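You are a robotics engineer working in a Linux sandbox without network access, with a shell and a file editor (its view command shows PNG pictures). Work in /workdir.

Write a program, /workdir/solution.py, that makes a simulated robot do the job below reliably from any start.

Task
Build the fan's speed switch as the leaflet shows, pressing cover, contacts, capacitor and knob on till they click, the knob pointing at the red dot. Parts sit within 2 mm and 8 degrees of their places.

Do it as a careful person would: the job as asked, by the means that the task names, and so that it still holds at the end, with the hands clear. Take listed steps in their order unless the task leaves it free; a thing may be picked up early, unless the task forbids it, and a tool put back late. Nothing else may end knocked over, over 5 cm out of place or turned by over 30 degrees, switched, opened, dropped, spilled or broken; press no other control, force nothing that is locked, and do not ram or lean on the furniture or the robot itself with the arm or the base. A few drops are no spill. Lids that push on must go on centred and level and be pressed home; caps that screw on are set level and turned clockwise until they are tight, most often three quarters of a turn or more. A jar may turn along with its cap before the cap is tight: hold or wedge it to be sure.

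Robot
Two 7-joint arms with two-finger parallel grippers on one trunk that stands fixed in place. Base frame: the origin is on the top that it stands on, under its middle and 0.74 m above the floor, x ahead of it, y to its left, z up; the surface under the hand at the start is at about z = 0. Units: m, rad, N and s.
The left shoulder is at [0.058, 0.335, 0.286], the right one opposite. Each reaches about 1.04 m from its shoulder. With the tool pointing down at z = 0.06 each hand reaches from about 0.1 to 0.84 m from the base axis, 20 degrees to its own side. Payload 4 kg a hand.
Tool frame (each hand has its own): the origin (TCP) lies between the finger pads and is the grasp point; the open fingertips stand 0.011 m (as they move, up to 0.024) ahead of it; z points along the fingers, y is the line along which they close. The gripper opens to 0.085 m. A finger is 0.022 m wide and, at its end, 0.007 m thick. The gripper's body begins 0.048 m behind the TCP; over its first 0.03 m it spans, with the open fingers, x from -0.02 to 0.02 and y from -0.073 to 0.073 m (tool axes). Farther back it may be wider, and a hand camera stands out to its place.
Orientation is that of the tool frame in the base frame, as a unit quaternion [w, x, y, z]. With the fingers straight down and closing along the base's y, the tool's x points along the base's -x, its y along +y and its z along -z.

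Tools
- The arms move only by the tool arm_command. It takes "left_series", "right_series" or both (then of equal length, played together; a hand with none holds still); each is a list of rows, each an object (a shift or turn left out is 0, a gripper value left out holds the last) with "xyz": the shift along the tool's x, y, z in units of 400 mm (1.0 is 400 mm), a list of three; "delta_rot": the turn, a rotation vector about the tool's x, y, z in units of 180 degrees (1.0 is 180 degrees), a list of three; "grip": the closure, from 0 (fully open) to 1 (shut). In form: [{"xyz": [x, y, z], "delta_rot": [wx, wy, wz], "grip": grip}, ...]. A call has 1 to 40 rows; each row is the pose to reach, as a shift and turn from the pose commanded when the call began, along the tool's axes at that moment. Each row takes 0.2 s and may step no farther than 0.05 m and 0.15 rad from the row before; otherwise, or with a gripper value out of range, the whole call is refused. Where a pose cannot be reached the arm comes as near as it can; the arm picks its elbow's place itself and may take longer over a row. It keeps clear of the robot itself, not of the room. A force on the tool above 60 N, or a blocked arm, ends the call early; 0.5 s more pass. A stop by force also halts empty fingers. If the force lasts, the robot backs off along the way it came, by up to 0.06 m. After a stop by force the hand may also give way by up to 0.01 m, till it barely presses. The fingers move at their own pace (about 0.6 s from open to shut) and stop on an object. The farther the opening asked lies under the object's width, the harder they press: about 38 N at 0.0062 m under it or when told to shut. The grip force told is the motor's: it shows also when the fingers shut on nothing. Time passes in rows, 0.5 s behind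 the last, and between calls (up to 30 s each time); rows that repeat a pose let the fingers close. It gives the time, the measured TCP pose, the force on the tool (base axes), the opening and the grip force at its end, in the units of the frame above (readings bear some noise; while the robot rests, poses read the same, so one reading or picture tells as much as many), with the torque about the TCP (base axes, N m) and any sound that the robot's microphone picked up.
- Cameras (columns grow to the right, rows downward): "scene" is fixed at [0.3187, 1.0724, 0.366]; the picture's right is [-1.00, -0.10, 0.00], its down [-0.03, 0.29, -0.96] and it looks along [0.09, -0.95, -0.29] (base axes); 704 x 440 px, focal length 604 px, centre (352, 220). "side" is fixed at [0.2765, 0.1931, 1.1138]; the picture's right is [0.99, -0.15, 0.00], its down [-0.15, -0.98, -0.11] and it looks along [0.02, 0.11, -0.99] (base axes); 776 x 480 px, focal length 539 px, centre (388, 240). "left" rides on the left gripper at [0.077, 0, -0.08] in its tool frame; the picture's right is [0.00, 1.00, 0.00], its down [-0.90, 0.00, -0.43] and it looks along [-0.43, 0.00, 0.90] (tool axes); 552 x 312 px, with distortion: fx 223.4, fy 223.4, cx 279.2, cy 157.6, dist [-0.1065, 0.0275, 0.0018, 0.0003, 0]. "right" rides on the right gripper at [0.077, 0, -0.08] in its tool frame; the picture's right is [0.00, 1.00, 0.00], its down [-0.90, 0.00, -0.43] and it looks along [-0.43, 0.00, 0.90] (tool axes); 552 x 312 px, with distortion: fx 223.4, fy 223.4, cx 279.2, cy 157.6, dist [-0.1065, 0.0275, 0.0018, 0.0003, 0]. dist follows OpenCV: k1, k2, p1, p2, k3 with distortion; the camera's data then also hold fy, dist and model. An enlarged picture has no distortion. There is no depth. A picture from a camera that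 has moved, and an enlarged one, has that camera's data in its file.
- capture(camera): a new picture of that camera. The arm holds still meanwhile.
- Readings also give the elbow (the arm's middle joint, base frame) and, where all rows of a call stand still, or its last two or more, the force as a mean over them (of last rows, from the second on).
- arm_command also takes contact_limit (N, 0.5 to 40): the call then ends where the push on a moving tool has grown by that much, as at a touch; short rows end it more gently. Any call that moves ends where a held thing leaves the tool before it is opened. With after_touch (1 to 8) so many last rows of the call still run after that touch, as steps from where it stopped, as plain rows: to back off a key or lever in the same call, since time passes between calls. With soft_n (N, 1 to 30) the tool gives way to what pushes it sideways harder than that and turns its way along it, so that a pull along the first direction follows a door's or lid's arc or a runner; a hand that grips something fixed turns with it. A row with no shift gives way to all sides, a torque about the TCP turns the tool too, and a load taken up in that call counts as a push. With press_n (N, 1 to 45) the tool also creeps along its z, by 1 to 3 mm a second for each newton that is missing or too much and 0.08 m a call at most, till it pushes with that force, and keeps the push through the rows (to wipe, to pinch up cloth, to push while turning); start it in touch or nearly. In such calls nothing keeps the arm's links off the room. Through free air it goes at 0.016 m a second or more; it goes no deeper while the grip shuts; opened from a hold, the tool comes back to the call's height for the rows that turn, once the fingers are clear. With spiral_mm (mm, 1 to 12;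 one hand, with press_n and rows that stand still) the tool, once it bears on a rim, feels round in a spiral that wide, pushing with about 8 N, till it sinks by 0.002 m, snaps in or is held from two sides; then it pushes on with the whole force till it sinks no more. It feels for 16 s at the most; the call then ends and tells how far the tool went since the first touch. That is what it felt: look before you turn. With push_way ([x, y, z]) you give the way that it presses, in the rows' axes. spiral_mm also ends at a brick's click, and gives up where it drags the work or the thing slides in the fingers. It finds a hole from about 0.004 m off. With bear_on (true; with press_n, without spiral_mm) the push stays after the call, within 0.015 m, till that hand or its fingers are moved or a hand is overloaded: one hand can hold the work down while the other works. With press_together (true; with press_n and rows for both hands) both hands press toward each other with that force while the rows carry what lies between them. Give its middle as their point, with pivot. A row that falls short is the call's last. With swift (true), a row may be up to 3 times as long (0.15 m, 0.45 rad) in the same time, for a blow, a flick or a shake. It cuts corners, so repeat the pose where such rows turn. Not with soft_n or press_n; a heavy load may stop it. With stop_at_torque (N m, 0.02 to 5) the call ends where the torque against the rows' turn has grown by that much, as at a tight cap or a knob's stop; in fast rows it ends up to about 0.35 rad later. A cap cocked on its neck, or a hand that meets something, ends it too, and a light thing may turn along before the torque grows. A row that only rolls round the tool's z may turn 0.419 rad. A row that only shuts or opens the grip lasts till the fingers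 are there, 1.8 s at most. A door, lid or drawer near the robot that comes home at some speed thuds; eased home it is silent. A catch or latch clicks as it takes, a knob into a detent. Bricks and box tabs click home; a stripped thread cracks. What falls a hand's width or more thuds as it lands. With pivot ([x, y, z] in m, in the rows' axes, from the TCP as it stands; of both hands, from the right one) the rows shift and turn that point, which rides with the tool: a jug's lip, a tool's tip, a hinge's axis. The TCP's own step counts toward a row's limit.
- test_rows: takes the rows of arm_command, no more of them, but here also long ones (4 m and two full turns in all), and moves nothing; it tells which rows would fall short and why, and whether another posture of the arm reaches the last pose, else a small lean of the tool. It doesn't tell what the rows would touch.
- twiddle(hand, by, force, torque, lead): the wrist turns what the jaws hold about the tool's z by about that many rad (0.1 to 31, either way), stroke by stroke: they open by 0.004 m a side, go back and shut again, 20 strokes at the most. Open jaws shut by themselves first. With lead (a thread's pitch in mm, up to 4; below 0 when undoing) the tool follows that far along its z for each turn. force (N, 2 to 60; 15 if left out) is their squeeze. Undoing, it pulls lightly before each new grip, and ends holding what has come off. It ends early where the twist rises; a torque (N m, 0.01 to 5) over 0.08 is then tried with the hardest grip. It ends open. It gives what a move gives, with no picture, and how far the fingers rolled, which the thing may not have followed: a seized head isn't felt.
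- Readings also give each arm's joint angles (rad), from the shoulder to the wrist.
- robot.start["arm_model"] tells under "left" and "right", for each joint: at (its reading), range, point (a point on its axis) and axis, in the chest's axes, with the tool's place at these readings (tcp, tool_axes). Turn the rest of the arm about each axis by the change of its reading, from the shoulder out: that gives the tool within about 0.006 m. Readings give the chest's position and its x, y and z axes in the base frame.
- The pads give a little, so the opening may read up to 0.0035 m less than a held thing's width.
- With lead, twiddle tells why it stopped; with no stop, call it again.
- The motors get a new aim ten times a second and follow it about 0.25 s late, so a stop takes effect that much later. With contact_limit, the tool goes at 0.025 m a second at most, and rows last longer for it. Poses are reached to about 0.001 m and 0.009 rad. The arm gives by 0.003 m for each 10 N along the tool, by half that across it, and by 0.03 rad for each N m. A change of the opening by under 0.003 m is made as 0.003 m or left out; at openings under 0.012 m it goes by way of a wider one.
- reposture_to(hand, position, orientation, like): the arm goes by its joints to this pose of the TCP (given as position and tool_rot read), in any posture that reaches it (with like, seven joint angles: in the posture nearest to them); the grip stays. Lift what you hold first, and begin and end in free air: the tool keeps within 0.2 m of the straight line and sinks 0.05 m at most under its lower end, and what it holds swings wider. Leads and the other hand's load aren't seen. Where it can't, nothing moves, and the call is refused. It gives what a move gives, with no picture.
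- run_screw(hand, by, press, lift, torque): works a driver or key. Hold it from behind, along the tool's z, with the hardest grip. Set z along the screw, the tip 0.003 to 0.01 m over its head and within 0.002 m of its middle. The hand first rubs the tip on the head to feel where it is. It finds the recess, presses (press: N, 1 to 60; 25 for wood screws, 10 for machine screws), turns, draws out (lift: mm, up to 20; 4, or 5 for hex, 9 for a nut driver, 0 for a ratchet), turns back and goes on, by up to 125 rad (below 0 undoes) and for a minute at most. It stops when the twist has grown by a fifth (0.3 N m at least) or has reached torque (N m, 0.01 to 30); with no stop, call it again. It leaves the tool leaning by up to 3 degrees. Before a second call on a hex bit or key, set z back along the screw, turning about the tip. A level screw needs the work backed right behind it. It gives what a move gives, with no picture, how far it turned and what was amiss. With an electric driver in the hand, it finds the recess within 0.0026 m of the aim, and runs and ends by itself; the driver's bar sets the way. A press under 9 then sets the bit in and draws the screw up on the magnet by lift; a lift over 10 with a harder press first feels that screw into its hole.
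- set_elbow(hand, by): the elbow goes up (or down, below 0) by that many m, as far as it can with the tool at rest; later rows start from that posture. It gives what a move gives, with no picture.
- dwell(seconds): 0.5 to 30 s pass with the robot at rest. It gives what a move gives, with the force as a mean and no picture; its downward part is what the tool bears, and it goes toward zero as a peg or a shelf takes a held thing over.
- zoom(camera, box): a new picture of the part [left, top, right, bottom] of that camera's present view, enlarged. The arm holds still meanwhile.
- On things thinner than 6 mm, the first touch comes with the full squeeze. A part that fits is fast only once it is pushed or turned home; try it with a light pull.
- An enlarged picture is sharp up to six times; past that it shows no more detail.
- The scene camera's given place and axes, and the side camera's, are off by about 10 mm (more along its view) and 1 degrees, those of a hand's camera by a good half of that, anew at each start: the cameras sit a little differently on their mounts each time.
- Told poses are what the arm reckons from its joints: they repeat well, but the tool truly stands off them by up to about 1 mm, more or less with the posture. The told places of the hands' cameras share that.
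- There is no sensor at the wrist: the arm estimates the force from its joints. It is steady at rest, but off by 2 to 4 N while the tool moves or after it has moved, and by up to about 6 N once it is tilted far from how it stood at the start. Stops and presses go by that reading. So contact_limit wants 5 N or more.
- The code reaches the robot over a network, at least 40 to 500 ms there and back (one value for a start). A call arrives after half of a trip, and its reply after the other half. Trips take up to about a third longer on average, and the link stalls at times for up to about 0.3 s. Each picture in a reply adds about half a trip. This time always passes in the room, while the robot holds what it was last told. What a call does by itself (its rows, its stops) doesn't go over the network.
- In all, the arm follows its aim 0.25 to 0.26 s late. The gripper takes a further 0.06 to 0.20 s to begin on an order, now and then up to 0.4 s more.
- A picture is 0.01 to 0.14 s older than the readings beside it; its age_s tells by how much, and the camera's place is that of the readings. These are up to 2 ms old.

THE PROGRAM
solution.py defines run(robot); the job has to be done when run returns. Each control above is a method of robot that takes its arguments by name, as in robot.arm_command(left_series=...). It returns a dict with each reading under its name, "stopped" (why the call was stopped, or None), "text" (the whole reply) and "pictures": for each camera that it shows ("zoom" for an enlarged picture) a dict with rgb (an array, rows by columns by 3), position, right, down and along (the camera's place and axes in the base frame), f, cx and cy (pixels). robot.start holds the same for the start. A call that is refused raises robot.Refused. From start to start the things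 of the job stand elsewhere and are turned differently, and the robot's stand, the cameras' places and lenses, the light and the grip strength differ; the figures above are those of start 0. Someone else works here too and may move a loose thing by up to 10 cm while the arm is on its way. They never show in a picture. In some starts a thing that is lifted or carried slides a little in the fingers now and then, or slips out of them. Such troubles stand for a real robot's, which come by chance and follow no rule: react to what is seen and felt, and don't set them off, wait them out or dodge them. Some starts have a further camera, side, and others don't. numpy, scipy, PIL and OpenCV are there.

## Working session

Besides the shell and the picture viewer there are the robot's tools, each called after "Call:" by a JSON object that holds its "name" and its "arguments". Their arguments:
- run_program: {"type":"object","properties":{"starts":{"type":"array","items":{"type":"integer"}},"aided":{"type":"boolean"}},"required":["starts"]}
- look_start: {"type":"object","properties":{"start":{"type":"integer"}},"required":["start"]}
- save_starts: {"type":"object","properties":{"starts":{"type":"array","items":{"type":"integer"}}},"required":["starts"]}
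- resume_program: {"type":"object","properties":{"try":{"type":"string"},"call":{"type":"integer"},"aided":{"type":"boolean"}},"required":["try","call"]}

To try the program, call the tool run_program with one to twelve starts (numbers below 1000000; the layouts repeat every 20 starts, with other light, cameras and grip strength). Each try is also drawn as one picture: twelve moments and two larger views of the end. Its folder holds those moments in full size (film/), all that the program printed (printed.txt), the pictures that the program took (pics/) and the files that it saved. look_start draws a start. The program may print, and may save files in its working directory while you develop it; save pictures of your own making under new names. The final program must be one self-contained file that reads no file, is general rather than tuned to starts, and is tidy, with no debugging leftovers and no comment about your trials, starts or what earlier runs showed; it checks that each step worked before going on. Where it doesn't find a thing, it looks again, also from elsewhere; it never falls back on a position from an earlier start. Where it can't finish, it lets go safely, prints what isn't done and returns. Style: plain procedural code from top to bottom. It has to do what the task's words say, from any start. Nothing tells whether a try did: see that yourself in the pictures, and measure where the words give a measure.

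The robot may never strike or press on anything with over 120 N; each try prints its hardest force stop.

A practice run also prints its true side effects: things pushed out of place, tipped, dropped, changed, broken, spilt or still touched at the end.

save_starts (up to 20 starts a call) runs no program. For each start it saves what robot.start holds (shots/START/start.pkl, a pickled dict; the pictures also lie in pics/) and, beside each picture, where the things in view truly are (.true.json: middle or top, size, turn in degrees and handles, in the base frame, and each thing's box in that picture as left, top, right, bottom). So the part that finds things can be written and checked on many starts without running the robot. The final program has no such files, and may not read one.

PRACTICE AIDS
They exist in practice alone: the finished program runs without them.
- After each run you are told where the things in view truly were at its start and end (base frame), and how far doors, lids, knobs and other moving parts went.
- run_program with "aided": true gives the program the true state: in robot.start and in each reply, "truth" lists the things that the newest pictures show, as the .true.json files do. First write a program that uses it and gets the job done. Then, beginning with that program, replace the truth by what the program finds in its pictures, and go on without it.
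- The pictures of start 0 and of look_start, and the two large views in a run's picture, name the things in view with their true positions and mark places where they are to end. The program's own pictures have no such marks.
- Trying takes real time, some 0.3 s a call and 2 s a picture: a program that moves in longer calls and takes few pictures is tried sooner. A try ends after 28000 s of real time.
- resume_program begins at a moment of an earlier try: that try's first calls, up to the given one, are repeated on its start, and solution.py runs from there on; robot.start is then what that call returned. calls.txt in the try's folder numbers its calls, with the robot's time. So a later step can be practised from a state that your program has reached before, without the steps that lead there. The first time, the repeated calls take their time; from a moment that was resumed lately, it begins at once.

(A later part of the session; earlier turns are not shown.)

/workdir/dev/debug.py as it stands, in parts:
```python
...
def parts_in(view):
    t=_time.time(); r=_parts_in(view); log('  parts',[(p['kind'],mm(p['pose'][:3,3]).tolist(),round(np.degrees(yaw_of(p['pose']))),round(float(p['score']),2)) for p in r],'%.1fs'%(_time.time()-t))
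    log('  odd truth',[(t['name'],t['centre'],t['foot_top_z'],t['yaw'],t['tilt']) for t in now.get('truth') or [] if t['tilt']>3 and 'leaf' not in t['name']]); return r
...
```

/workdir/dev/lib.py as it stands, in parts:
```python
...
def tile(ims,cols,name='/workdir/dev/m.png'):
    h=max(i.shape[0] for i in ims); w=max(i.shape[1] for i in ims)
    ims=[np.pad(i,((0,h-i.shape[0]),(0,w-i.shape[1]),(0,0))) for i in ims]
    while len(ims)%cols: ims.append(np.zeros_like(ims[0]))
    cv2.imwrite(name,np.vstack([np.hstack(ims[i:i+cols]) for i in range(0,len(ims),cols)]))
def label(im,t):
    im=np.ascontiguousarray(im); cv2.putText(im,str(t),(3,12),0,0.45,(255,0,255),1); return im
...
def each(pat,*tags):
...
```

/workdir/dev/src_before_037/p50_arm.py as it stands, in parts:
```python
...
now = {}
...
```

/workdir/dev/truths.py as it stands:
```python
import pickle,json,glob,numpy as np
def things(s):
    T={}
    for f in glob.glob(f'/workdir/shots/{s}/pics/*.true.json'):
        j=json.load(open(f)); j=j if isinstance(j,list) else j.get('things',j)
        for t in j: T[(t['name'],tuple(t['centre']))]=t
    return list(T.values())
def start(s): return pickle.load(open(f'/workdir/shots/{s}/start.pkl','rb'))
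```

```bash
cd /workdir; cat > dev/drops.py <<'E'
exec(open('/workdir/dev/lib.py').read())
def drops(pat='040_*'):
    cur=None
    for run,i,l in each(pat,'drop_mosaic','drop_view'):
        if l['tag']=='drop_mosaic': cur=dict(l,run=run,i=i,views=[])
        else:
            cur['views'].append(l['view'])
            if len(cur['views'])==3: yield cur
def setup(d):
    now.update(foot=d['foot'],bench=d['bench'],placed=[],dot=-np.pi/2,loose=d['loose'])
E
cat > dev/t_d1.py <<'E'
exec(open('/workdir/dev/drops.py').read())
ims=[]; _w=wanted
for d in drops():
    setup(d); t=d['true']; wanted=lambda k:_w(k)*(k==d['kind'])
    P=[p for p in parts_in(d['view']) if np.linalg.norm(p['pose'][:2,3]-t['centre'][:2])<0.03]
    print(d['run'][-3:],d['i'],d['kind'],'tilt',t['tilt'],'z',t['foot_top_z'],[(round(float(p['score']),2),np.round(1e3*np.linalg.norm(p['pose'][:2,3]-t['centre'][:2]),1).item(),round(p['pose'][2,3]*1e3)) for p in P])
    if t['tilt']>3: ims.append(label(cv2.resize(d['views'][0]['rgb'][...,::-1],None,fx=.6,fy=.6,interpolation=cv2.INTER_AREA),'%s:%d %s %d'%(d['run'][-3:],d['i'],d['kind'],t['tilt'])))
tile(ims,5)
E
OMP_NUM_THREADS=1 python dev/t_d1.py
```

```text
500 10 spring tilt 0 z [0.004, 0.017] [(0.72, 0.2, 4)]
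500 19 red key tilt 97 z [0.021, 0.044] []
500 27 contact tilt 0 z [0.024, 0.048] [(0.5, 10.2, 4)]
500 34 contact tilt 90 z [0.0, 0.014] []
500 46 capacitor tilt 90 z [0.004, 0.024] []
500 53 knob tilt 0 z [0.004, 0.023] [(0.69, 1.0, 4)]
500 60 white key tilt 0 z [0.004, 0.029] [(0.64, 0.3, 3)]
500 67 yellow key tilt 96 z [0.002, 0.033] []
500 74 latch bar tilt 106 z [0.0, 0.014] []
500 82 spring tilt 0 z [0.004, 0.017] [(0.76, 23.3, 4), (0.73, 0.4, 4)]
500 89 blue key tilt 19 z [0.024, 0.054] []
500 96 contact tilt 90 z [0.0, 0.014] []
500 103 spring tilt 0 z [0.004, 0.017] [(0.74, 0.4, 4), (0.66, 23.5, 3)]
500 110 cover tilt 19 z [0.004, 0.062] []
501 10 spring tilt 0 z [0.024, 0.037] [(0.73, 0.5, 24)]
501 17 spring tilt 0 z [0.004, 0.017] [(0.77, 0.8, 4)]
501 24 red key tilt 0 z [0.004, 0.029] [(0.82, 0.7, 3)]
501 37 contact tilt 0 z [0.004, 0.028] [(0.7, 0.8, 3)]
501 44 contact tilt 0 z [0.004, 0.028] [(0.57, 16.2, 3), (0.43, 1.6, 4)]
501 51 capacitor tilt 90 z [0.004, 0.024] [(0.37, 3.6, 4)]
501 58 knob tilt 0 z [0.004, 0.023] [(0.66, 1.7, 4)]
501 65 white key tilt 180 z [0.0, 0.025] [(0.37, 4.2, 0)]
501 72 yellow key tilt 96 z [-0.002, 0.02] [(0.38, 0.9, 0)]
501 79 latch bar tilt 0 z [0.004, 0.02] [(0.66, 0.3, 3)]
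501 86 spring tilt 0 z [0.004, 0.017] [(0.73, 0.9, 4)]
501 93 blue key tilt 0 z [0.004, 0.029] [(0.76, 0.6, 4)]
501 100 contact tilt 180 z [0.004, 0.028] []
501 107 spring tilt 0 z [0.024, 0.037] [(0.66, 24.6, 24)]
501 114 cover tilt 0 z [0.004, 0.024] [(0.91, 1.1, 4)]
503 10 spring tilt 0 z [0.004, 0.017] [(0.67, 0.1, 3)]
503 17 spring tilt 0 z [0.0, 0.013] [(0.74, 0.6, 0), (0.62, 28.1, 3)]
503 24 red key tilt 96 z [0.002, 0.024] []
503 32 contact tilt 0 z [0.004, 0.028] [(0.62, 0.8, 3)]
503 39 contact tilt 90 z [0.024, 0.036] []
503 46 capacitor tilt 180 z [0.004, 0.033] []
503 53 knob tilt 0 z [0.004, 0.023] [(0.74, 1.0, 4)]
503 60 white key tilt 0 z [0.004, 0.029] [(0.67, 0.7, 4)]
503 68 latch bar tilt 0 z [0.0, 0.016] [(0.55, 1.2, 0)]
503 75 spring tilt 180 z [0.024, 0.037] [(0.67, 0.6, 24)]
503 82 blue key tilt 0 z [0.004, 0.029] [(0.83, 0.6, 4)]
503 89 contact tilt 0 z [0.024, 0.048] [(0.79, 0.5, 24)]
503 96 spring tilt 0 z [0.004, 0.017] [(0.81, 0.8, 3)]
503 103 cover tilt 170 z [0.004, 0.045] []
518 13 spring tilt 0 z [0.024, 0.037] []
518 20 red key tilt 0 z [0.024, 0.049] [(0.82, 0.8, 24)]
518 28 contact tilt 0 z [0.004, 0.028] [(0.71, 0.7, 3)]
518 35 contact tilt 0 z [0.024, 0.048] [(0.75, 0.9, 24)]
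518 42 capacitor tilt 0 z [0.024, 0.053] [(0.63, 0.6, 24)]
518 49 knob tilt 0 z [0.024, 0.043] [(0.75, 1.0, 24)]
518 56 white key tilt 0 z [0.004, 0.029] [(0.69, 0.0, 4)]
518 63 yellow key tilt 0 z [0.0, 0.025] [(0.8, 0.8, 0)]
518 71 latch bar tilt 0 z [0.004, 0.02] [(0.6, 0.9, 3)]
518 78 spring tilt 90 z [0.022, 0.038] [(0.48, 2.9, 24)]
518 85 blue key tilt 49 z [0.024, 0.056] []
518 92 contact tilt 0 z [0.004, 0.028] [(0.77, 0.4, 3)]
518 99 spring tilt 90 z [0.022, 0.038] [(0.48, 3.2, 24)]
518 106 cover tilt 9 z [0.023, 0.056] []
```

View /workdir/dev/m.png

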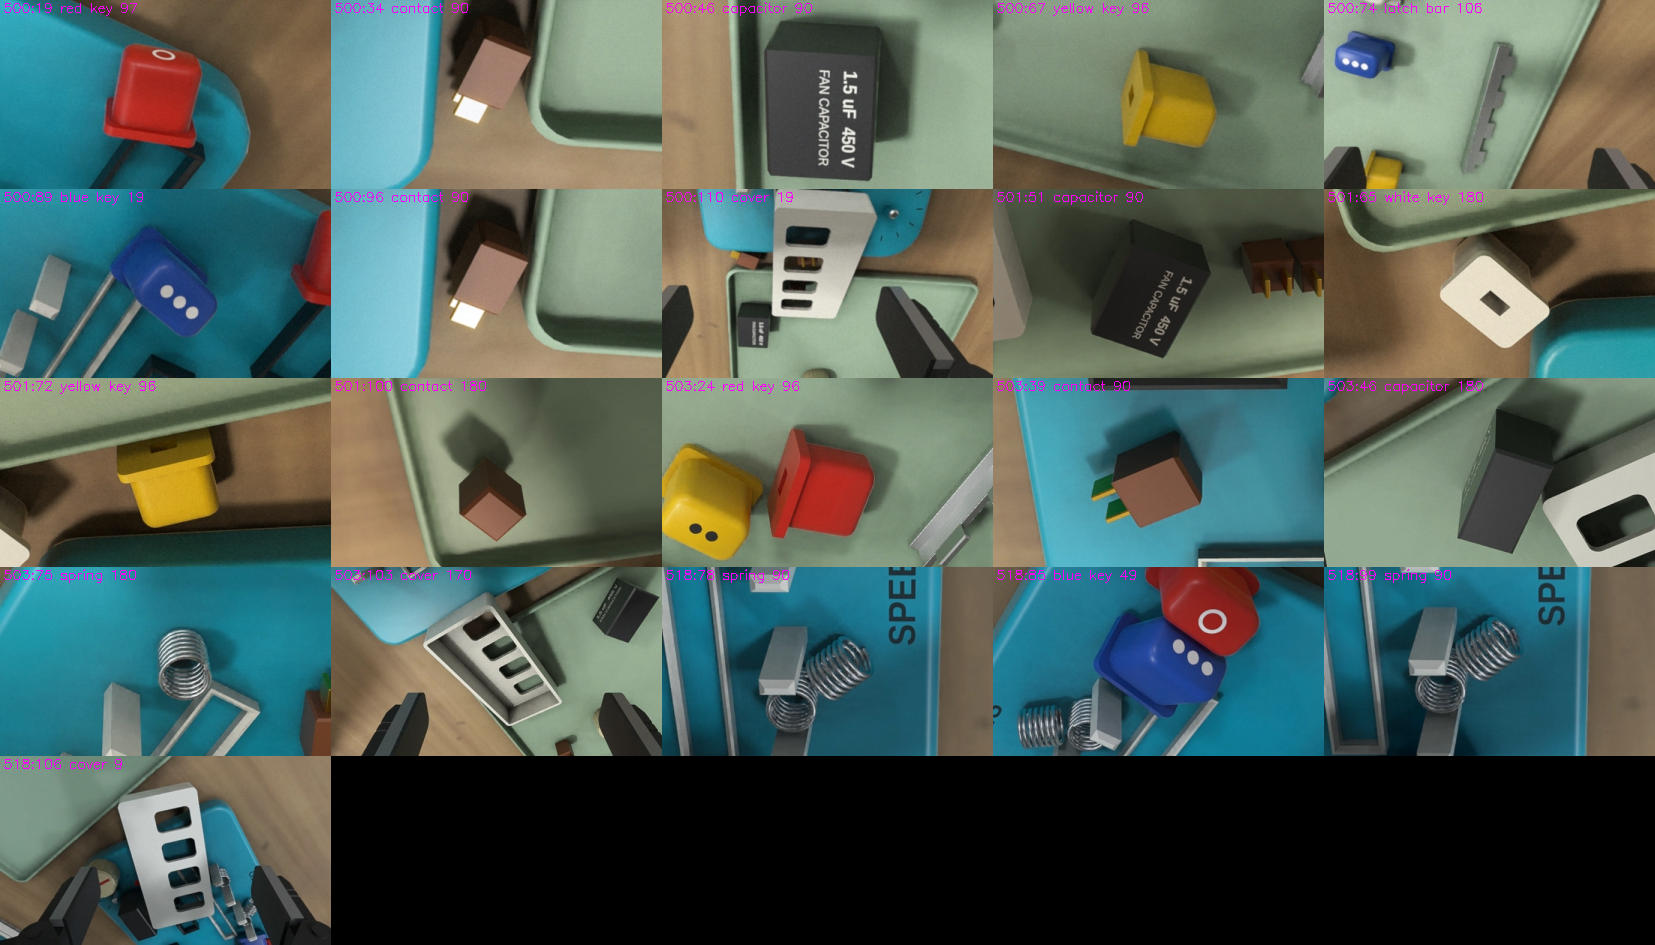

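```bash
cd /workdir && wc -l src/*.py && cat src/p10_base.py src/p20_mesh.py src/p30_parts.py
```

```text
   78 src/p10_base.py
   72 src/p20_mesh.py
   92 src/p30_parts.py
  142 src/p40_fit.py
   60 src/p45_search.py
  112 src/p47_colour.py
  302 src/p50_arm.py
   76 src/p55_cameras.py
  106 src/p60_room.py
  168 src/p70_foot.py
   87 src/p75_find.py
   64 src/p80_loose.py
  119 src/p85_pick.py
  180 src/p90_fit.py
   87 src/p95_run.py
 1745 total
"""Builds the fan's speed switch: latch bar, springs, keys, cover, contacts, capacitor, knob.

Parts are found by fitting the edges of simple 3D shapes to the hand cameras' pictures. Each part is
measured again in the fingers, together with the fan foot, before it is set in its place.
Poses are 4x4 matrices in metres; shapes are drawn in millimetres, with the origin under their middle.
"""
from itertools import product

import cv2
import numpy as np
from scipy.optimize import least_squares
from scipy.spatial.transform import Rotation

MM = 0.001
UP = np.array([0.0, 0.0, 1.0])


# ---------------------------------------------------------------- poses

def wrap(angle):
    return (angle + np.pi) % (2 * np.pi) - np.pi


def unit(v):
    return v / np.maximum(np.linalg.norm(v, axis=-1, keepdims=True), 1e-12)


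def pose(position=(0, 0, 0), rotation=np.eye(3)):
    T = np.eye(4)
    T[:3, :3], T[:3, 3] = rotation, position
    return T


def turn(vector):
    return Rotation.from_rotvec(vector).as_matrix()


def turn_of(rotation):
    return Rotation.from_matrix(rotation[:3, :3]).as_rotvec()


def upright(x, y, z, yaw):
    return pose((x, y, z), turn((0, 0, yaw)))


def yaw_of(T):
    return np.arctan2(T[1, 0] - T[0, 1], T[0, 0] + T[1, 1])


def inverse(T):
    return pose(-T[:3, :3].T @ T[:3, 3], T[:3, :3].T)


def apply(T, points):
    return np.asarray(points) @ T[:3, :3].T + T[:3, 3]


def shifted(T, shift):
    return pose(T[:3, 3] + shift, T[:3, :3])


def raised(T, height):
    return shifted(T, height * UP)


def turned(T, yaw):
    return T @ upright(0, 0, 0, yaw)


def nudged(T, step):
    """T moved by a shift and a turn (six numbers) in its own axes."""
    return T @ pose(step[:3], turn(step[3:]))


def difference(A, B):
    """The six numbers that nudge A onto B."""
    D = inverse(A) @ B
    return np.r_[D[:3, 3], turn_of(D)]


# ---------------------------------------------------------------- shapes

def oblong(width, depth, z, radius=0.0, x=0.0, y=0.0, slope=0.0):
    """A level (or sloping) rectangle, with round corners if a radius is given."""
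    points = []
    for corner, (sx, sy) in enumerate(((1, 1), (-1, 1), (-1, -1), (1, -1))):
        for a in np.pi / 2 * (corner + np.linspace(0, 1, 5 if radius else 1)):
            v = sy * (depth / 2 - radius) + radius * np.sin(a)
            points.append((x + sx * (width / 2 - radius) + radius * np.cos(a), y + v, z + slope * v))
    return np.array(points)


def circle(radius, z, x=0.0, y=0.0, corners=32):
    a = np.arange(corners) * 2 * np.pi / corners
    return np.stack([x + radius * np.cos(a), y + radius * np.sin(a), np.full(corners, z)], 1)


def solid(*rings, sharp=0.6):
    """The closed surface through a stack of rings: its triangles, and its edges with their faces' normals."""
    a = np.array(rings) * MM
    b = np.roll(a, -1, axis=1)
    sides = unit(np.cross(b[1:] - a[:-1], a[1:] - b[:-1]))
    caps = [np.broadcast_to(sign * unit(np.cross(a[i], b[i]).sum(0)), a[:1].shape) for i, sign in ((0, -1), (-1, 1))]
    faces = np.concatenate([caps[0], sides, caps[1]])
    edges = np.concatenate([np.stack([a, b], 2), np.stack([a[:-1], a[1:]], 2)]).reshape(-1, 2, 3)
    normals = np.concatenate([np.stack([faces[:-1], faces[1:]], 2),
                              np.stack([sides, np.roll(sides, 1, axis=1)], 2)]).reshape(-1, 2, 3)
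    hubs = np.broadcast_to(a.mean(1, keepdims=True), a.shape)
    triangles = np.concatenate([np.stack([a[:-1], b[:-1], b[1:]], 2), np.stack([a[:-1], b[1:], a[1:]], 2),
                                np.stack([hubs[:1], b[:1], a[:1]], 2), np.stack([hubs[-1:], a[-1:], b[-1:]], 2)])
    creases = 0.6 * ((normals[:, 0] * normals[:, 1]).sum(1) < np.cos(sharp))
    return {'triangles': triangles.reshape(-1, 3, 3), 'edges': edges, 'normals': normals, 'creases': creases}


def box(width, depth, bottom, top, x=0.0, y=0.0):
    return solid(oblong(width, depth, bottom, x=x, y=y), oblong(width, depth, top, x=x, y=y))


def marking(outline):
    """An outline drawn on a face that looks up."""
    a = np.array(outline) * MM
    return {'triangles': np.zeros((0, 3, 3)), 'edges': np.stack([a, np.roll(a, -1, axis=0)], 1),
            'normals': np.tile(UP, (len(a), 2, 1)), 'creases': np.ones(len(a))}


def joined(*pieces):
    return {key: np.concatenate([piece[key] for piece in pieces]) for key in pieces[0]}


def moved(shape, T):
    return {**shape, 'triangles': apply(T, shape['triangles']), 'edges': apply(T, shape['edges']),
            'normals': shape['normals'] @ T[:3, :3].T}


def finger_reach(opening):
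    """How far the fingertips stand ahead of the TCP."""
    return np.sqrt(0.0575 ** 2 - (opening / 2 - 0.0055) ** 2) - 0.033


def finger_shape(opening, grown=0.0):
    tip, gap = finger_reach(opening) / MM, opening / MM / 2
    pieces = []
    for side in (-1, 1):
        pad = ((22, 37.3), (22, 4), (19.6, 1.2), (14, 0))
        pieces.append(solid(*[oblong(w + 2 * grown, 6.6 + 2 * grown, tip - z + grown, y=side * (gap + 3.3))
                              for w, z in pad]))
        back = ((14, 22, 70), (14, 12, 32), (12, 7.2, 26), (12, 7.1, 8.4), (12, 4.9, 4.8))
        pieces.append(solid(*[oblong(w + 2 * grown, t + 2 * grown, tip - z + grown, y=side * (gap + 6.6 + t / 2))
                              for w, t, z in back]))
    return joined(*pieces)


# ---------------------------------------------------------------- the parts and the leaflet's steps

DECK, POST_TOP, POST_X, POST_Y, DIAL, KNOB_TOP = 24.0, 50.0, (-39, -13, 13, 39), -45.0, (58.0, 51.0), 18.7
TRAY_FLOOR, TRAY_DISTANCE, TRAY_DEPTH, TRAY_COLOUR = 3.5 * MM, 0.24, 0.02, (150, 170, 145)
FRONT_AND_BACK, SIDES, ALL_ROUND = (0, np.pi), (np.pi / 2, -np.pi / 2), np.arange(12) * np.pi / 6


def socket(width, depth, x, y, height, wall, lead):
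    rims = ((wall, 0), (wall, height), (lead, height), (0, height - 1.25), (0, 0))
    return solid(*[oblong(width + 2 * out, depth + 2 * out, DECK + z, x=x, y=y) for out, z in rims])


def foot_fittings():
    """What stands on the fan foot: posts, latch channel, sockets, the knob's shaft and its dial."""
    posts = [solid(oblong(4, 8, DECK, x=x, y=POST_Y), oblong(4, 8, POST_TOP - 1.4, x=x, y=POST_Y),
                   oblong(1.2, 5.2, POST_TOP, x=x, y=POST_Y)) for x in POST_X]
    contacts = [socket(12.5, 14.5, x, 11, 7, 2.3, 1.3) for x in POST_X[1:]]
    shaft = solid(*[circle(r, z, *DIAL, corners=16) for r, z in ((3, DECK), (3, 35.7), (1.8, 36.9))])
    ticks = [marking(oblong(4.5, 0.9, DECK, x=23) @ turn((0, 0, k * np.pi / 6)).T + (*DIAL, 0)) for k in range(12)]
    return joined(*posts, socket(104.6, 10.6, 0, -21, 4, 2.1, 2.1), *contacts, socket(38.6, 20.6, -56, 49, 8, 2.5, 1.3),
                  shaft, *ticks)


def foot_outline():
    outline = oblong(188, 161, DECK, 21)
    outline[:, 0] *= 1 + outline[:, 1] / 2100
    return marking(outline)


def key_shape(dots):
    rims = ((0, 3), (0.1, 22.4), (0.5, 23.9), (1.6, 25), (3.1, 25.4))
    body = solid(*[oblong(15.9 - 2 * inset, 25.1 - 2 * inset, z, 4.9 - inset) for inset, z in rims], sharp=0.7)
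    marks = [circle(1.85, 25.4, y=5.2 * (i - (dots - 1) / 2), corners=16) for i in range(dots)]
    marks = marks or [circle(3.6, 25.4, corners=16), circle(2.55, 25.4, corners=16)]
    return joined(solid(oblong(20, 29, 0, 3), oblong(20, 29, 3, 3)), body, *map(marking, marks))


def bar_shape():
    return joined(box(104, 10, 0, 2), box(104, 2.3, 2, 10.2), *[box(13, 2.3, 10.2, 15.9, x=x) for x in POST_X])


def cover_shape():
    return joined(solid(oblong(120, 57, 0, 4), oblong(120, 57, 19.8, 4)),
                  *[marking(oblong(17.2, 26.2, 19.8, 4, x=x, y=-8)) for x in POST_X])


def contact_shape():
    return joined(box(12, 14, 0, 15.6), *[box(7, 0.9, 15.6, 23.5, y=y) for y in (3.5, -3.5)])


def knob_shape():
    return joined(solid(circle(15.7, 0), circle(15.6, 17.2), circle(14.05, KNOB_TOP), sharp=0.5),
                  marking(oblong(2.7, 12, KNOB_TOP, y=-7)))


FITTINGS = foot_fittings()
FOOT = joined(FITTINGS, foot_outline())
KEYS = {'red key': 'red', 'white key': 'grey', 'yellow key': 'yellow', 'blue key': 'blue'}

# period: the turn after which the part looks the same; grips: the tool's headings at which it can be held;
# width: its width between the fingers; tip: the height of the fingertips over its underside.
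# The knob has twelve facets, and is held by two of them: held by its corners, it would roll in the fingers.
KINDS = {
    'latch bar': dict(shape=bar_shape(), size=(104, 10, 16), period=np.pi, tints='grey dark',
                      grips=FRONT_AND_BACK, width=2.4, tip=6),
    'spring': dict(shape=solid(circle(6.05, 0.8), circle(6.05, 12), circle(5, 12), circle(5, 0.8)),
                   size=(12, 12, 13), period=0, tints='grey dark', grips=FRONT_AND_BACK, width=12, tip=4),
    'cover': dict(shape=cover_shape(), size=(120, 57, 20), period=2 * np.pi, tints='grey',
                  grips=FRONT_AND_BACK, width=57, tip=9.5),
    'contact': dict(shape=contact_shape(), size=(12, 14, 24), period=np.pi, tints='brown yellow',
                    grips=SIDES, width=12, tip=10),
    'capacitor': dict(shape=box(38.1, 20.1, 0, 27.8), size=(38, 20, 29), period=np.pi, tints='grey dark',
                      grips=FRONT_AND_BACK, width=20, tip=13),
    'knob': dict(shape=knob_shape(), size=(32, 32, 19), period=2 * np.pi, tints='cream glare',
                 grips=ALL_ROUND + np.pi / 12, width=31, tip=5),
    **{key: dict(shape=key_shape(dots), size=(20, 29, 25), period=np.pi, tints=tint,
                 grips=FRONT_AND_BACK, width=25, tip=10) for dots, (key, tint) in enumerate(KEYS.items())},
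}

# place: on the foot; entry: the height over it at which the part meets its guide; guided: the height at which it
# can be let go; release: how far the fingers have room to open; thumbs: their gap for pressing it home.
STEPS = [
    dict(kind='latch bar', place=(0, -21, DECK), entry=4, guided=1.4, release=6),
    *[dict(kind='spring', place=(x, POST_Y, DECK), entry=26, guided=17, release=4) for x in POST_X],
    *[dict(kind=key, place=(x, POST_Y, DECK + 13), entry=13, guided=5, release=6) for key, x in zip(KEYS, POST_X)],
    dict(kind='cover', place=(0, -37, DECK), entry=38, guided=5, release=6, thumbs=47),
    *[dict(kind='contact', place=(x, 11, DECK), entry=7, guided=3.6, release=3.2, thumbs=0) for x in POST_X[1:]],
    dict(kind='capacitor', place=(-56, 49, DECK), entry=8, guided=6.4, release=6, thumbs=0),
    dict(kind='knob', place=(*DIAL, DECK), entry=13, guided=6, release=6, thumbs=0),
]
```

```bash
cd /workdir && cat src/p40_fit.py src/p45_search.py src/p47_colour.py
```

```text
# ---------------------------------------------------------------- fitting shapes to pictures

def view_of(picture, camera):
    """A picture without distortion, prepared for edge finding, seen from the pose camera."""
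    rgb = picture['rgb']
    f, centre = picture['f'], np.array([picture['cx'], picture['cy']]) - 0.5
    if picture.get('dist') is not None:
        K = np.array([[f, 0, centre[0]], [0, picture.get('fy', f), centre[1]], [0, 0, 1]])
        square = np.array([[f, 0, centre[0]], [0, f, centre[1]], [0, 0, 1]])
        rgb = cv2.undistort(rgb, K, np.array(picture['dist'], float), None, square)
    tones = cv2.GaussianBlur(rgb.astype(np.float32), (0, 0), 0.7)
    return {'rgb': rgb, 'tones': tones, 'f': f, 'centre': centre, 'camera': camera,
            'size': np.array(rgb.shape[1::-1])}


def project(view, points):
    """Pixels and depths of points given in the base frame."""
    q = apply(inverse(view['camera']), points)
    depth = np.maximum(q[..., 2], 1e-3)
    return view['centre'] + view['f'] * q[..., :2] / depth[..., None], depth


def on_plane(view, pixels, z):
    """Where the rays through these pixels meet the level z."""
    xy = (np.asarray(pixels, float) - view['centre']) / view['f']
    rays = np.concatenate([xy, np.ones_like(xy[..., :1])], -1) @ view['camera'][:3, :3].T
    origin = view['camera'][:3, 3]
    return origin + rays * ((z - origin[2]) / np.minimum(rays[..., 2:], -1e-6))


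def in_picture(view, pixels, margin=3):
    return ((pixels >= margin) & (pixels <= view['size'] - 1 - margin)).all(-1)


def hidden(view, points, things):
    """Which points lie behind one of the things, each a shape with its pose."""
    pixels, depth = project(view, points)
    covered = np.zeros(len(points), bool)
    if not len(points):
        return covered
    spots = np.c_[pixels, np.ones(len(pixels))].T
    for shape, T in things:
        corners, depths = project(view, apply(T, shape['triangles']))
        u, v = corners[:, 1] - corners[:, 0], corners[:, 2] - corners[:, 0]
        keep = ((u[:, 0] * v[:, 1] - u[:, 1] * v[:, 0] < -0.05) & (depths.min(1) > 0.01)
                & (corners.max(1) > pixels.min(0)).all(1) & (corners.min(1) < pixels.max(0)).all(1))
        if keep.any():
            frames = np.concatenate([corners[keep], np.ones((keep.sum(), 3, 1))], 2).transpose(0, 2, 1)
            shares = np.linalg.inv(frames) @ spots
            nearness = (shares / depths[keep][:, :, None]).sum(1)
            covered |= ((shares.min(1) > -1e-6) & (nearness * (depth - 0.4 * MM) > 1)).any(0)
    return covered


def balanced(weights, directions):
    """The weights, with more for edges of a rare direction: they alone fix a long part along its length."""
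    common = ((directions @ directions.T) ** 2) ** 4 @ weights
    fair = weights / (common + 0.05 * weights.sum()) ** 0.8
    return fair * weights.sum() / max(fair.sum(), 1e-9)


def edge_points(view, shape, T, others=(), count=400):
    """Points along the shape's visible edges, in its own frame: place, direction and weight."""
    eye = apply(inverse(T), view['camera'][:3, 3])
    edges = shape['edges']
    facing = ((eye - edges.mean(1))[:, None] * shape['normals']).sum(2) > 0
    weights = np.where(facing[:, 0] != facing[:, 1], 1.0, shape['creases'] * facing[:, 0])
    ends = project(view, apply(T, edges))[0]
    keep = (weights > 0) & (ends.max(1) > 0).all(1) & (ends.min(1) < view['size']).all(1)
    index = np.flatnonzero(keep)
    lengths = np.minimum(np.linalg.norm(ends[index, 1] - ends[index, 0], axis=1), view['size'][0])
    reach = np.r_[0, np.cumsum(lengths)]
    spacing = max(reach[-1] / count, 2.0)
    stations = np.arange(spacing / 2, reach[-1], spacing)
    which = np.searchsorted(reach, stations) - 1
    share, index = (stations - reach[which]) / lengths[which], index[which]
    along = edges[index, 1] - edges[index, 0]
    points = edges[index, 0] + share[:, None] * along
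    world = apply(T, points)
    seen = in_picture(view, project(view, world)[0]) & ~hidden(view, world, [(shape, T), *others])
    ends, weights = ends[index[seen]], weights[index[seen]]
    return {'at': points[seen], 'along': unit(along[seen]), 'weight': balanced(weights, unit(ends[:, 1] - ends[:, 0]))}


def image_edges(view, points, T):
    """Pixels of the edge points, and the unit normals of the edges there."""
    pixels = project(view, apply(T, points['at']))[0]
    along = unit(project(view, apply(T, points['at'] + 1e-4 * points['along']))[0] - pixels)
    return pixels, np.stack([-along[:, 1], along[:, 0]], 1)


def match_edges(view, pixels, normals, reach):
    """For each point, the offset in pixels to the best edge across it, and that edge's strength (0 to 1)."""
    steps = np.arange(-np.ceil(reach) - 2, np.ceil(reach) + 2.1, 0.5)
    tangents = np.stack([normals[:, 1], -normals[:, 0]], 1)
    line = pixels[:, None] + steps[None, :, None] * normals[:, None]
    profile = 0
    for side in (-1.5, 0, 1.5):
        spots = (line + side * tangents[:, None]).astype(np.float32)
        profile = profile + cv2.remap(view['tones'], spots, None, cv2.INTER_LINEAR, None, cv2.BORDER_REPLICATE) / 3
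    slope = np.linalg.norm(profile[:, 2:] - profile[:, :-2], axis=2)
    before, here, after = slope[:, :-2], slope[:, 1:-1], slope[:, 2:]
    offsets = steps[2:-2] + 0.25 * (before - after) / np.minimum(before - 2 * here + after, -1e-9)
    contrast = here / (profile[:, 2:-2].mean(2) + 40)
    strength = np.where((here >= before) & (here > after), contrast ** 2 / (contrast ** 2 + 0.05 ** 2), 0)
    liking = strength * contrast ** 0.25 * np.exp(-0.5 * (np.clip(offsets, -99, 99) / (0.6 * reach)) ** 2)
    best = np.arange(len(pixels)), liking.argmax(1)
    return np.clip(offsets[best], -reach - 2, reach + 2), strength[best]


def edge_rates(view, points, T, normals):
    """How far each edge point moves across its edge, in pixels, for each of the six nudges of T."""
    M = inverse(view['camera']) @ T
    q = apply(M, points['at'])
    across = np.c_[normals, -(normals * q[:, :2]).sum(1) / q[:, 2]] * (view['f'] / q[:, 2:]) @ M[:3, :3]
    return np.c_[across, np.cross(points['at'], across)]


def refine(view, shape, T, prior, spread, others=(), reaches=(6, 4, 3, 2, 2, 1.5, 1.5), count=500):
    """Fits T to the picture's edges, held to the pose prior by the six spreads. Gives the pose and its quality."""
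    firmness = np.diag(1 / np.square(spread))
    quality = 0.0
    for i, reach in enumerate(reaches):
        if i % 3 == 0:
            points = edge_points(view, shape, T, others, count)
            if len(points['at']) < 12:
                return T, 0.0
        pixels, normals = image_edges(view, points, T)
        offsets, strength = match_edges(view, pixels, normals, reach)
        rates = edge_rates(view, points, T, normals)
        error, step = difference(prior, T), np.zeros(6)
        for _ in range(4):
            misfit = (offsets - rates @ step) / (0.5 * reach)
            weights = points['weight'] * strength / (1 + misfit ** 2) ** 2 * 60 / len(offsets)
            weighted = rates.T * weights
            step = np.linalg.solve(weighted @ rates + firmness, weighted @ offsets - firmness @ error)
        T = nudged(T, step)
        agree = strength * np.exp(-0.5 * ((offsets - rates @ step) / 1.2) ** 2)
        quality = float((points['weight'] * agree).sum() / points['weight'].sum())
    return T, quality


def edge_field(view, cell):
    """The picture's edges on a grid of cell pixels: strength as length, twice the direction as angle."""
    small = cv2.resize(view['tones'], None, fx=1 / cell, fy=1 / cell, interpolation=cv2.INTER_AREA)
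    gx, gy = cv2.Sobel(small, -1, 1, 0, scale=0.125), cv2.Sobel(small, -1, 0, 1, scale=0.125)
    xx, xy, yy = (gx * gx).sum(2), (gx * gy).sum(2), (gy * gy).sum(2)
    contrast = np.sqrt(xx + yy) / (small.mean(2) + 40)
    field = np.dstack([xx - yy, 2 * xy]) * (contrast / (contrast + 0.08) / (xx + yy + 1e-6))[..., None]
    field = np.pad(cv2.GaussianBlur(field, (0, 0), 0.5), ((1, 1), (1, 1), (0, 0)))
    return np.ascontiguousarray(field, np.float32).view(np.complex64)[..., 0]


def search(view, shape, guesses, shifts, step, others, best, count=200):
    """Tries each guessed pose at each shift (spaced by step). Gives the best distinct poses."""
    depth = project(view, guesses[0][:3, 3] + shifts.mean(0))[1]
    cell = max(1.0, 0.8 * step * view['f'] / depth)
    field = edge_field(view, cell)
    back = inverse(view['camera'])
    moves = (shifts @ back[:3, :3].T).astype(np.float32)
    scores = np.zeros((len(guesses), len(shifts)))
    for i, T in enumerate(guesses):
        points = edge_points(view, shape, T, others, count)
        if len(points['at']) < 12:
            continue
        normals = image_edges(view, points, T)[1]
        wanted = (points['weight'] * (normals[:, 0] - 1j * normals[:, 1]) ** 2).astype(np.complex64)
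        q = apply(back @ T, points['at']).astype(np.float32)
        scale = np.float32(view['f'] / cell) / (q[:, 2] + moves[:, 2:])
        u, v = [np.clip((q[:, k] + moves[:, k:k + 1]) * scale + np.float32((view['centre'][k] + 0.5) / cell + 1),
                        0, field.shape[1 - k] - 1).astype(np.int32) for k in (0, 1)]
        scores[i] = (field[v, u] @ wanted).real / points['weight'].sum()
    corners = shape['edges'][::max(1, len(shape['edges']) // 20), 0]
    found = []
    for flat in np.argsort(-scores, axis=None)[:3000]:
        i, k = divmod(flat, len(shifts))
        T = shifted(guesses[i], shifts[k])
        spots = apply(T, corners)
        if all(np.linalg.norm(spots - other, axis=1).max() > 2.5 * step for _, other in found):
            found.append((T, spots))
            if len(found) == best:
                break
    return [T for T, _ in found]


def grid(first, second, step):
    """Shifts over the rectangle that two vectors and their opposites span."""
    a, b = [np.linspace(-1, 1, 2 * int(np.ceil(np.linalg.norm(v) / step)) + 1) for v in (first, second)]
    return (a[:, None, None] * np.array(first) + b[:, None] * np.array(second)).reshape(-1, 3)


def fits_of(view, shape, guesses, shifts, step, spread, others=(), best=4):
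    """The few poses that fit the picture best among the guesses and shifts, each with its quality."""
    first = np.clip(1.3 * step * view['f'] / project(view, guesses[0][:3, 3])[1], 3, 12)
    return [refine(view, shape, T, T, spread, others, np.geomspace(first, 1.5, 6))
            for T in search(view, shape, guesses, shifts, step, others, best)]


def locate(view, shape, guesses, shifts, step, spread, others=()):
    return max(fits_of(view, shape, guesses, shifts, step, spread, others), key=lambda fit: fit[1])


# ---------------------------------------------------------------- colours

# Hue, its half range, and the least and most saturation.
COLOURS = {'teal': (189, 14, 0.45, 1), 'green': (108, 52, 0.09, 0.4)}
# Logarithms of red and of blue to green, taken against the trays' colour.
TINTS = {'green': (0, 0), 'grey': (0.11, 0.1), 'cream': (0.16, -0.05), 'wood': (0.31, -0.12), 'brown': (0.45, -0.2),
         'red': (0.9, 0), 'yellow': (0.32, -0.8), 'blue': (-0.15, 0.55), 'teal': (-0.7, 0.2)}


def hsv_of(rgb):
    """Hue in degrees, saturation and value."""
    rgb = np.asarray(rgb, np.float32)
    return np.moveaxis(cv2.cvtColor(rgb.reshape(-1, 1, 3) / 255, cv2.COLOR_RGB2HSV).reshape(rgb.shape), -1, 0)


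def colour_is(name, rgb):
    hue, saturation, value = hsv_of(rgb)
    middle, half, least, most = COLOURS[name]
    off_hue = abs((hue - middle + 180) % 360 - 180)
    return (off_hue <= half) & (saturation >= least) & (saturation <= most) & (value > 0.1)


def tray_tone(view):
    """The trays' colour in this picture, as logarithms; None if it shows too little of them."""
    green = colour_is('green', view['tones'])
    return np.log(np.median(view['tones'][green], 0) + 4) if green.mean() > 0.04 else None


def tint_masks(view):
    """For each tint, the pixels of a mosaic that have it. Taken against the trays' colour, tints bear no cast."""
    tones = cv2.GaussianBlur(view['tones'], (0, 0), 1)
    logs = np.log(tones + 4) - view['tray tone']
    red, blue = logs[..., 0] - logs[..., 1], logs[..., 2] - logs[..., 1]
    nearest = np.argmin([np.hypot(red - a, blue - b) for a, b in TINTS.values()], 0)
    masks = {name: nearest == i for i, name in enumerate(TINTS)}
    masks['brown'] |= masks['wood'] & (share_within(masks['wood'], 30) < 0.3)
    masks['dark'] = tones[..., 1] < 0.42 * cv2.medianBlur(view['rgb'][..., 1].copy(), 121)
    masks['glare'] = tones.max(2) > 245
    return masks


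def silhouette(view, things):
    mask = np.zeros(view['rgb'].shape[:2], np.uint8)
    for shape, T in things:
        pixels, depths = project(view, apply(T, shape['triangles']))
        for corners in np.clip(pixels[depths.min(1) > 0.01], -9999, 9999).round().astype(np.int32):
            cv2.fillConvexPoly(mask, corners, 1)
    return mask > 0


def distance_to(mask):
    return cv2.distanceTransform((~mask).astype(np.uint8), cv2.DIST_L2, 3)


def colours_at(view, points):
    """The picture's colours at a grid of points; black where it doesn't show them."""
    pixels, depth = project(view, points)
    pixels = np.where(depth[..., None] > 0.01, np.clip(pixels, -9, 9999), -9).astype(np.float32)
    return cv2.remap(view['tones'], pixels, None, cv2.INTER_LINEAR)


def toward_red(sightings, centre, radii):
    """The direction of a red mark at these radii round a centre, in the sighted thing's axes. None if there is none."""
    rings = np.array([circle(radius, centre[2], *centre[:2], corners=360) for radius in radii]) * MM
    colours = np.array([colours_at(view, apply(T, rings)) for view, T in sightings])
    redness = (colours[..., 0] - colours[..., 1]) / (colours.sum(-1) + 30)
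    redness = np.maximum(redness - max(0.0, np.median(redness)), 0).mean((0, 1))
    weights = np.maximum(redness - redness.max() / 2, 0)
    return np.angle(weights @ np.exp(1j * np.radians(np.arange(360)))) if redness.max() > 0.05 else None


def pointer_turn(view, T):
    """By how much the red pointer shows the knob to be turned from the pose T."""
    direction = toward_red([(view, T)], (0, 0, KNOB_TOP), range(6, 13))
    return 0.0 if direction is None else wrap(direction + np.pi / 2)


def pointed(view, kind, T):
    """A part's fitted pose. The knob's outline doesn't show its turn, so that is taken from its pointer."""
    return turned(T, pointer_turn(view, T)) if kind == 'knob' else T


def level_grid(centre, half, cell, z):
    steps = np.arange(-round(half / cell), round(half / cell) + 1) * cell
    x, y = np.meshgrid(centre[0] + steps, centre[1] + steps, indexing='ij')
    return np.dstack([x, y, np.full_like(x, z)])


def share_within(mask, radius):
    """For each cell, the share of the cells within the radius that the mask holds."""
    disc = cv2.getStructuringElement(cv2.MORPH_ELLIPSE, (2 * round(radius) + 1,) * 2).astype(np.float32)
    return cv2.filter2D(mask.astype(np.float32), -1, disc / disc.sum(), borderType=cv2.BORDER_CONSTANT)


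def rough_foot(views):
    """How surely (0 to 3) the pictures show the teal foot between its two trays, and roughly where."""
    cell = 0.01
    floor = level_grid((0.2, 0), 0.8, cell, 0.015)
    colours = [colours_at(view, floor) for view in views]
    teal, green = [np.max([share_within(colour_is(name, rgb), 0.085 / cell) for rgb in colours], 0)
                   for name in ('teal', 'green')]
    best = 0.0, np.eye(4)
    for yaw in np.arange(0, np.pi, np.pi / 60):
        x, y = TRAY_DISTANCE / cell * np.array([np.cos(yaw), np.sin(yaw)])
        trays = [cv2.warpAffine(green, np.array([[1, 0, side * y], [0, 1, side * x]]), green.shape) for side in (-1, 1)]
        score = teal * (1 + sum(trays))
        if score.max() > best[0]:
            x, y, _ = floor[np.unravel_index(score.argmax(), score.shape)]
            best = score.max(), upright(x, y, 0, yaw)
    return best
```

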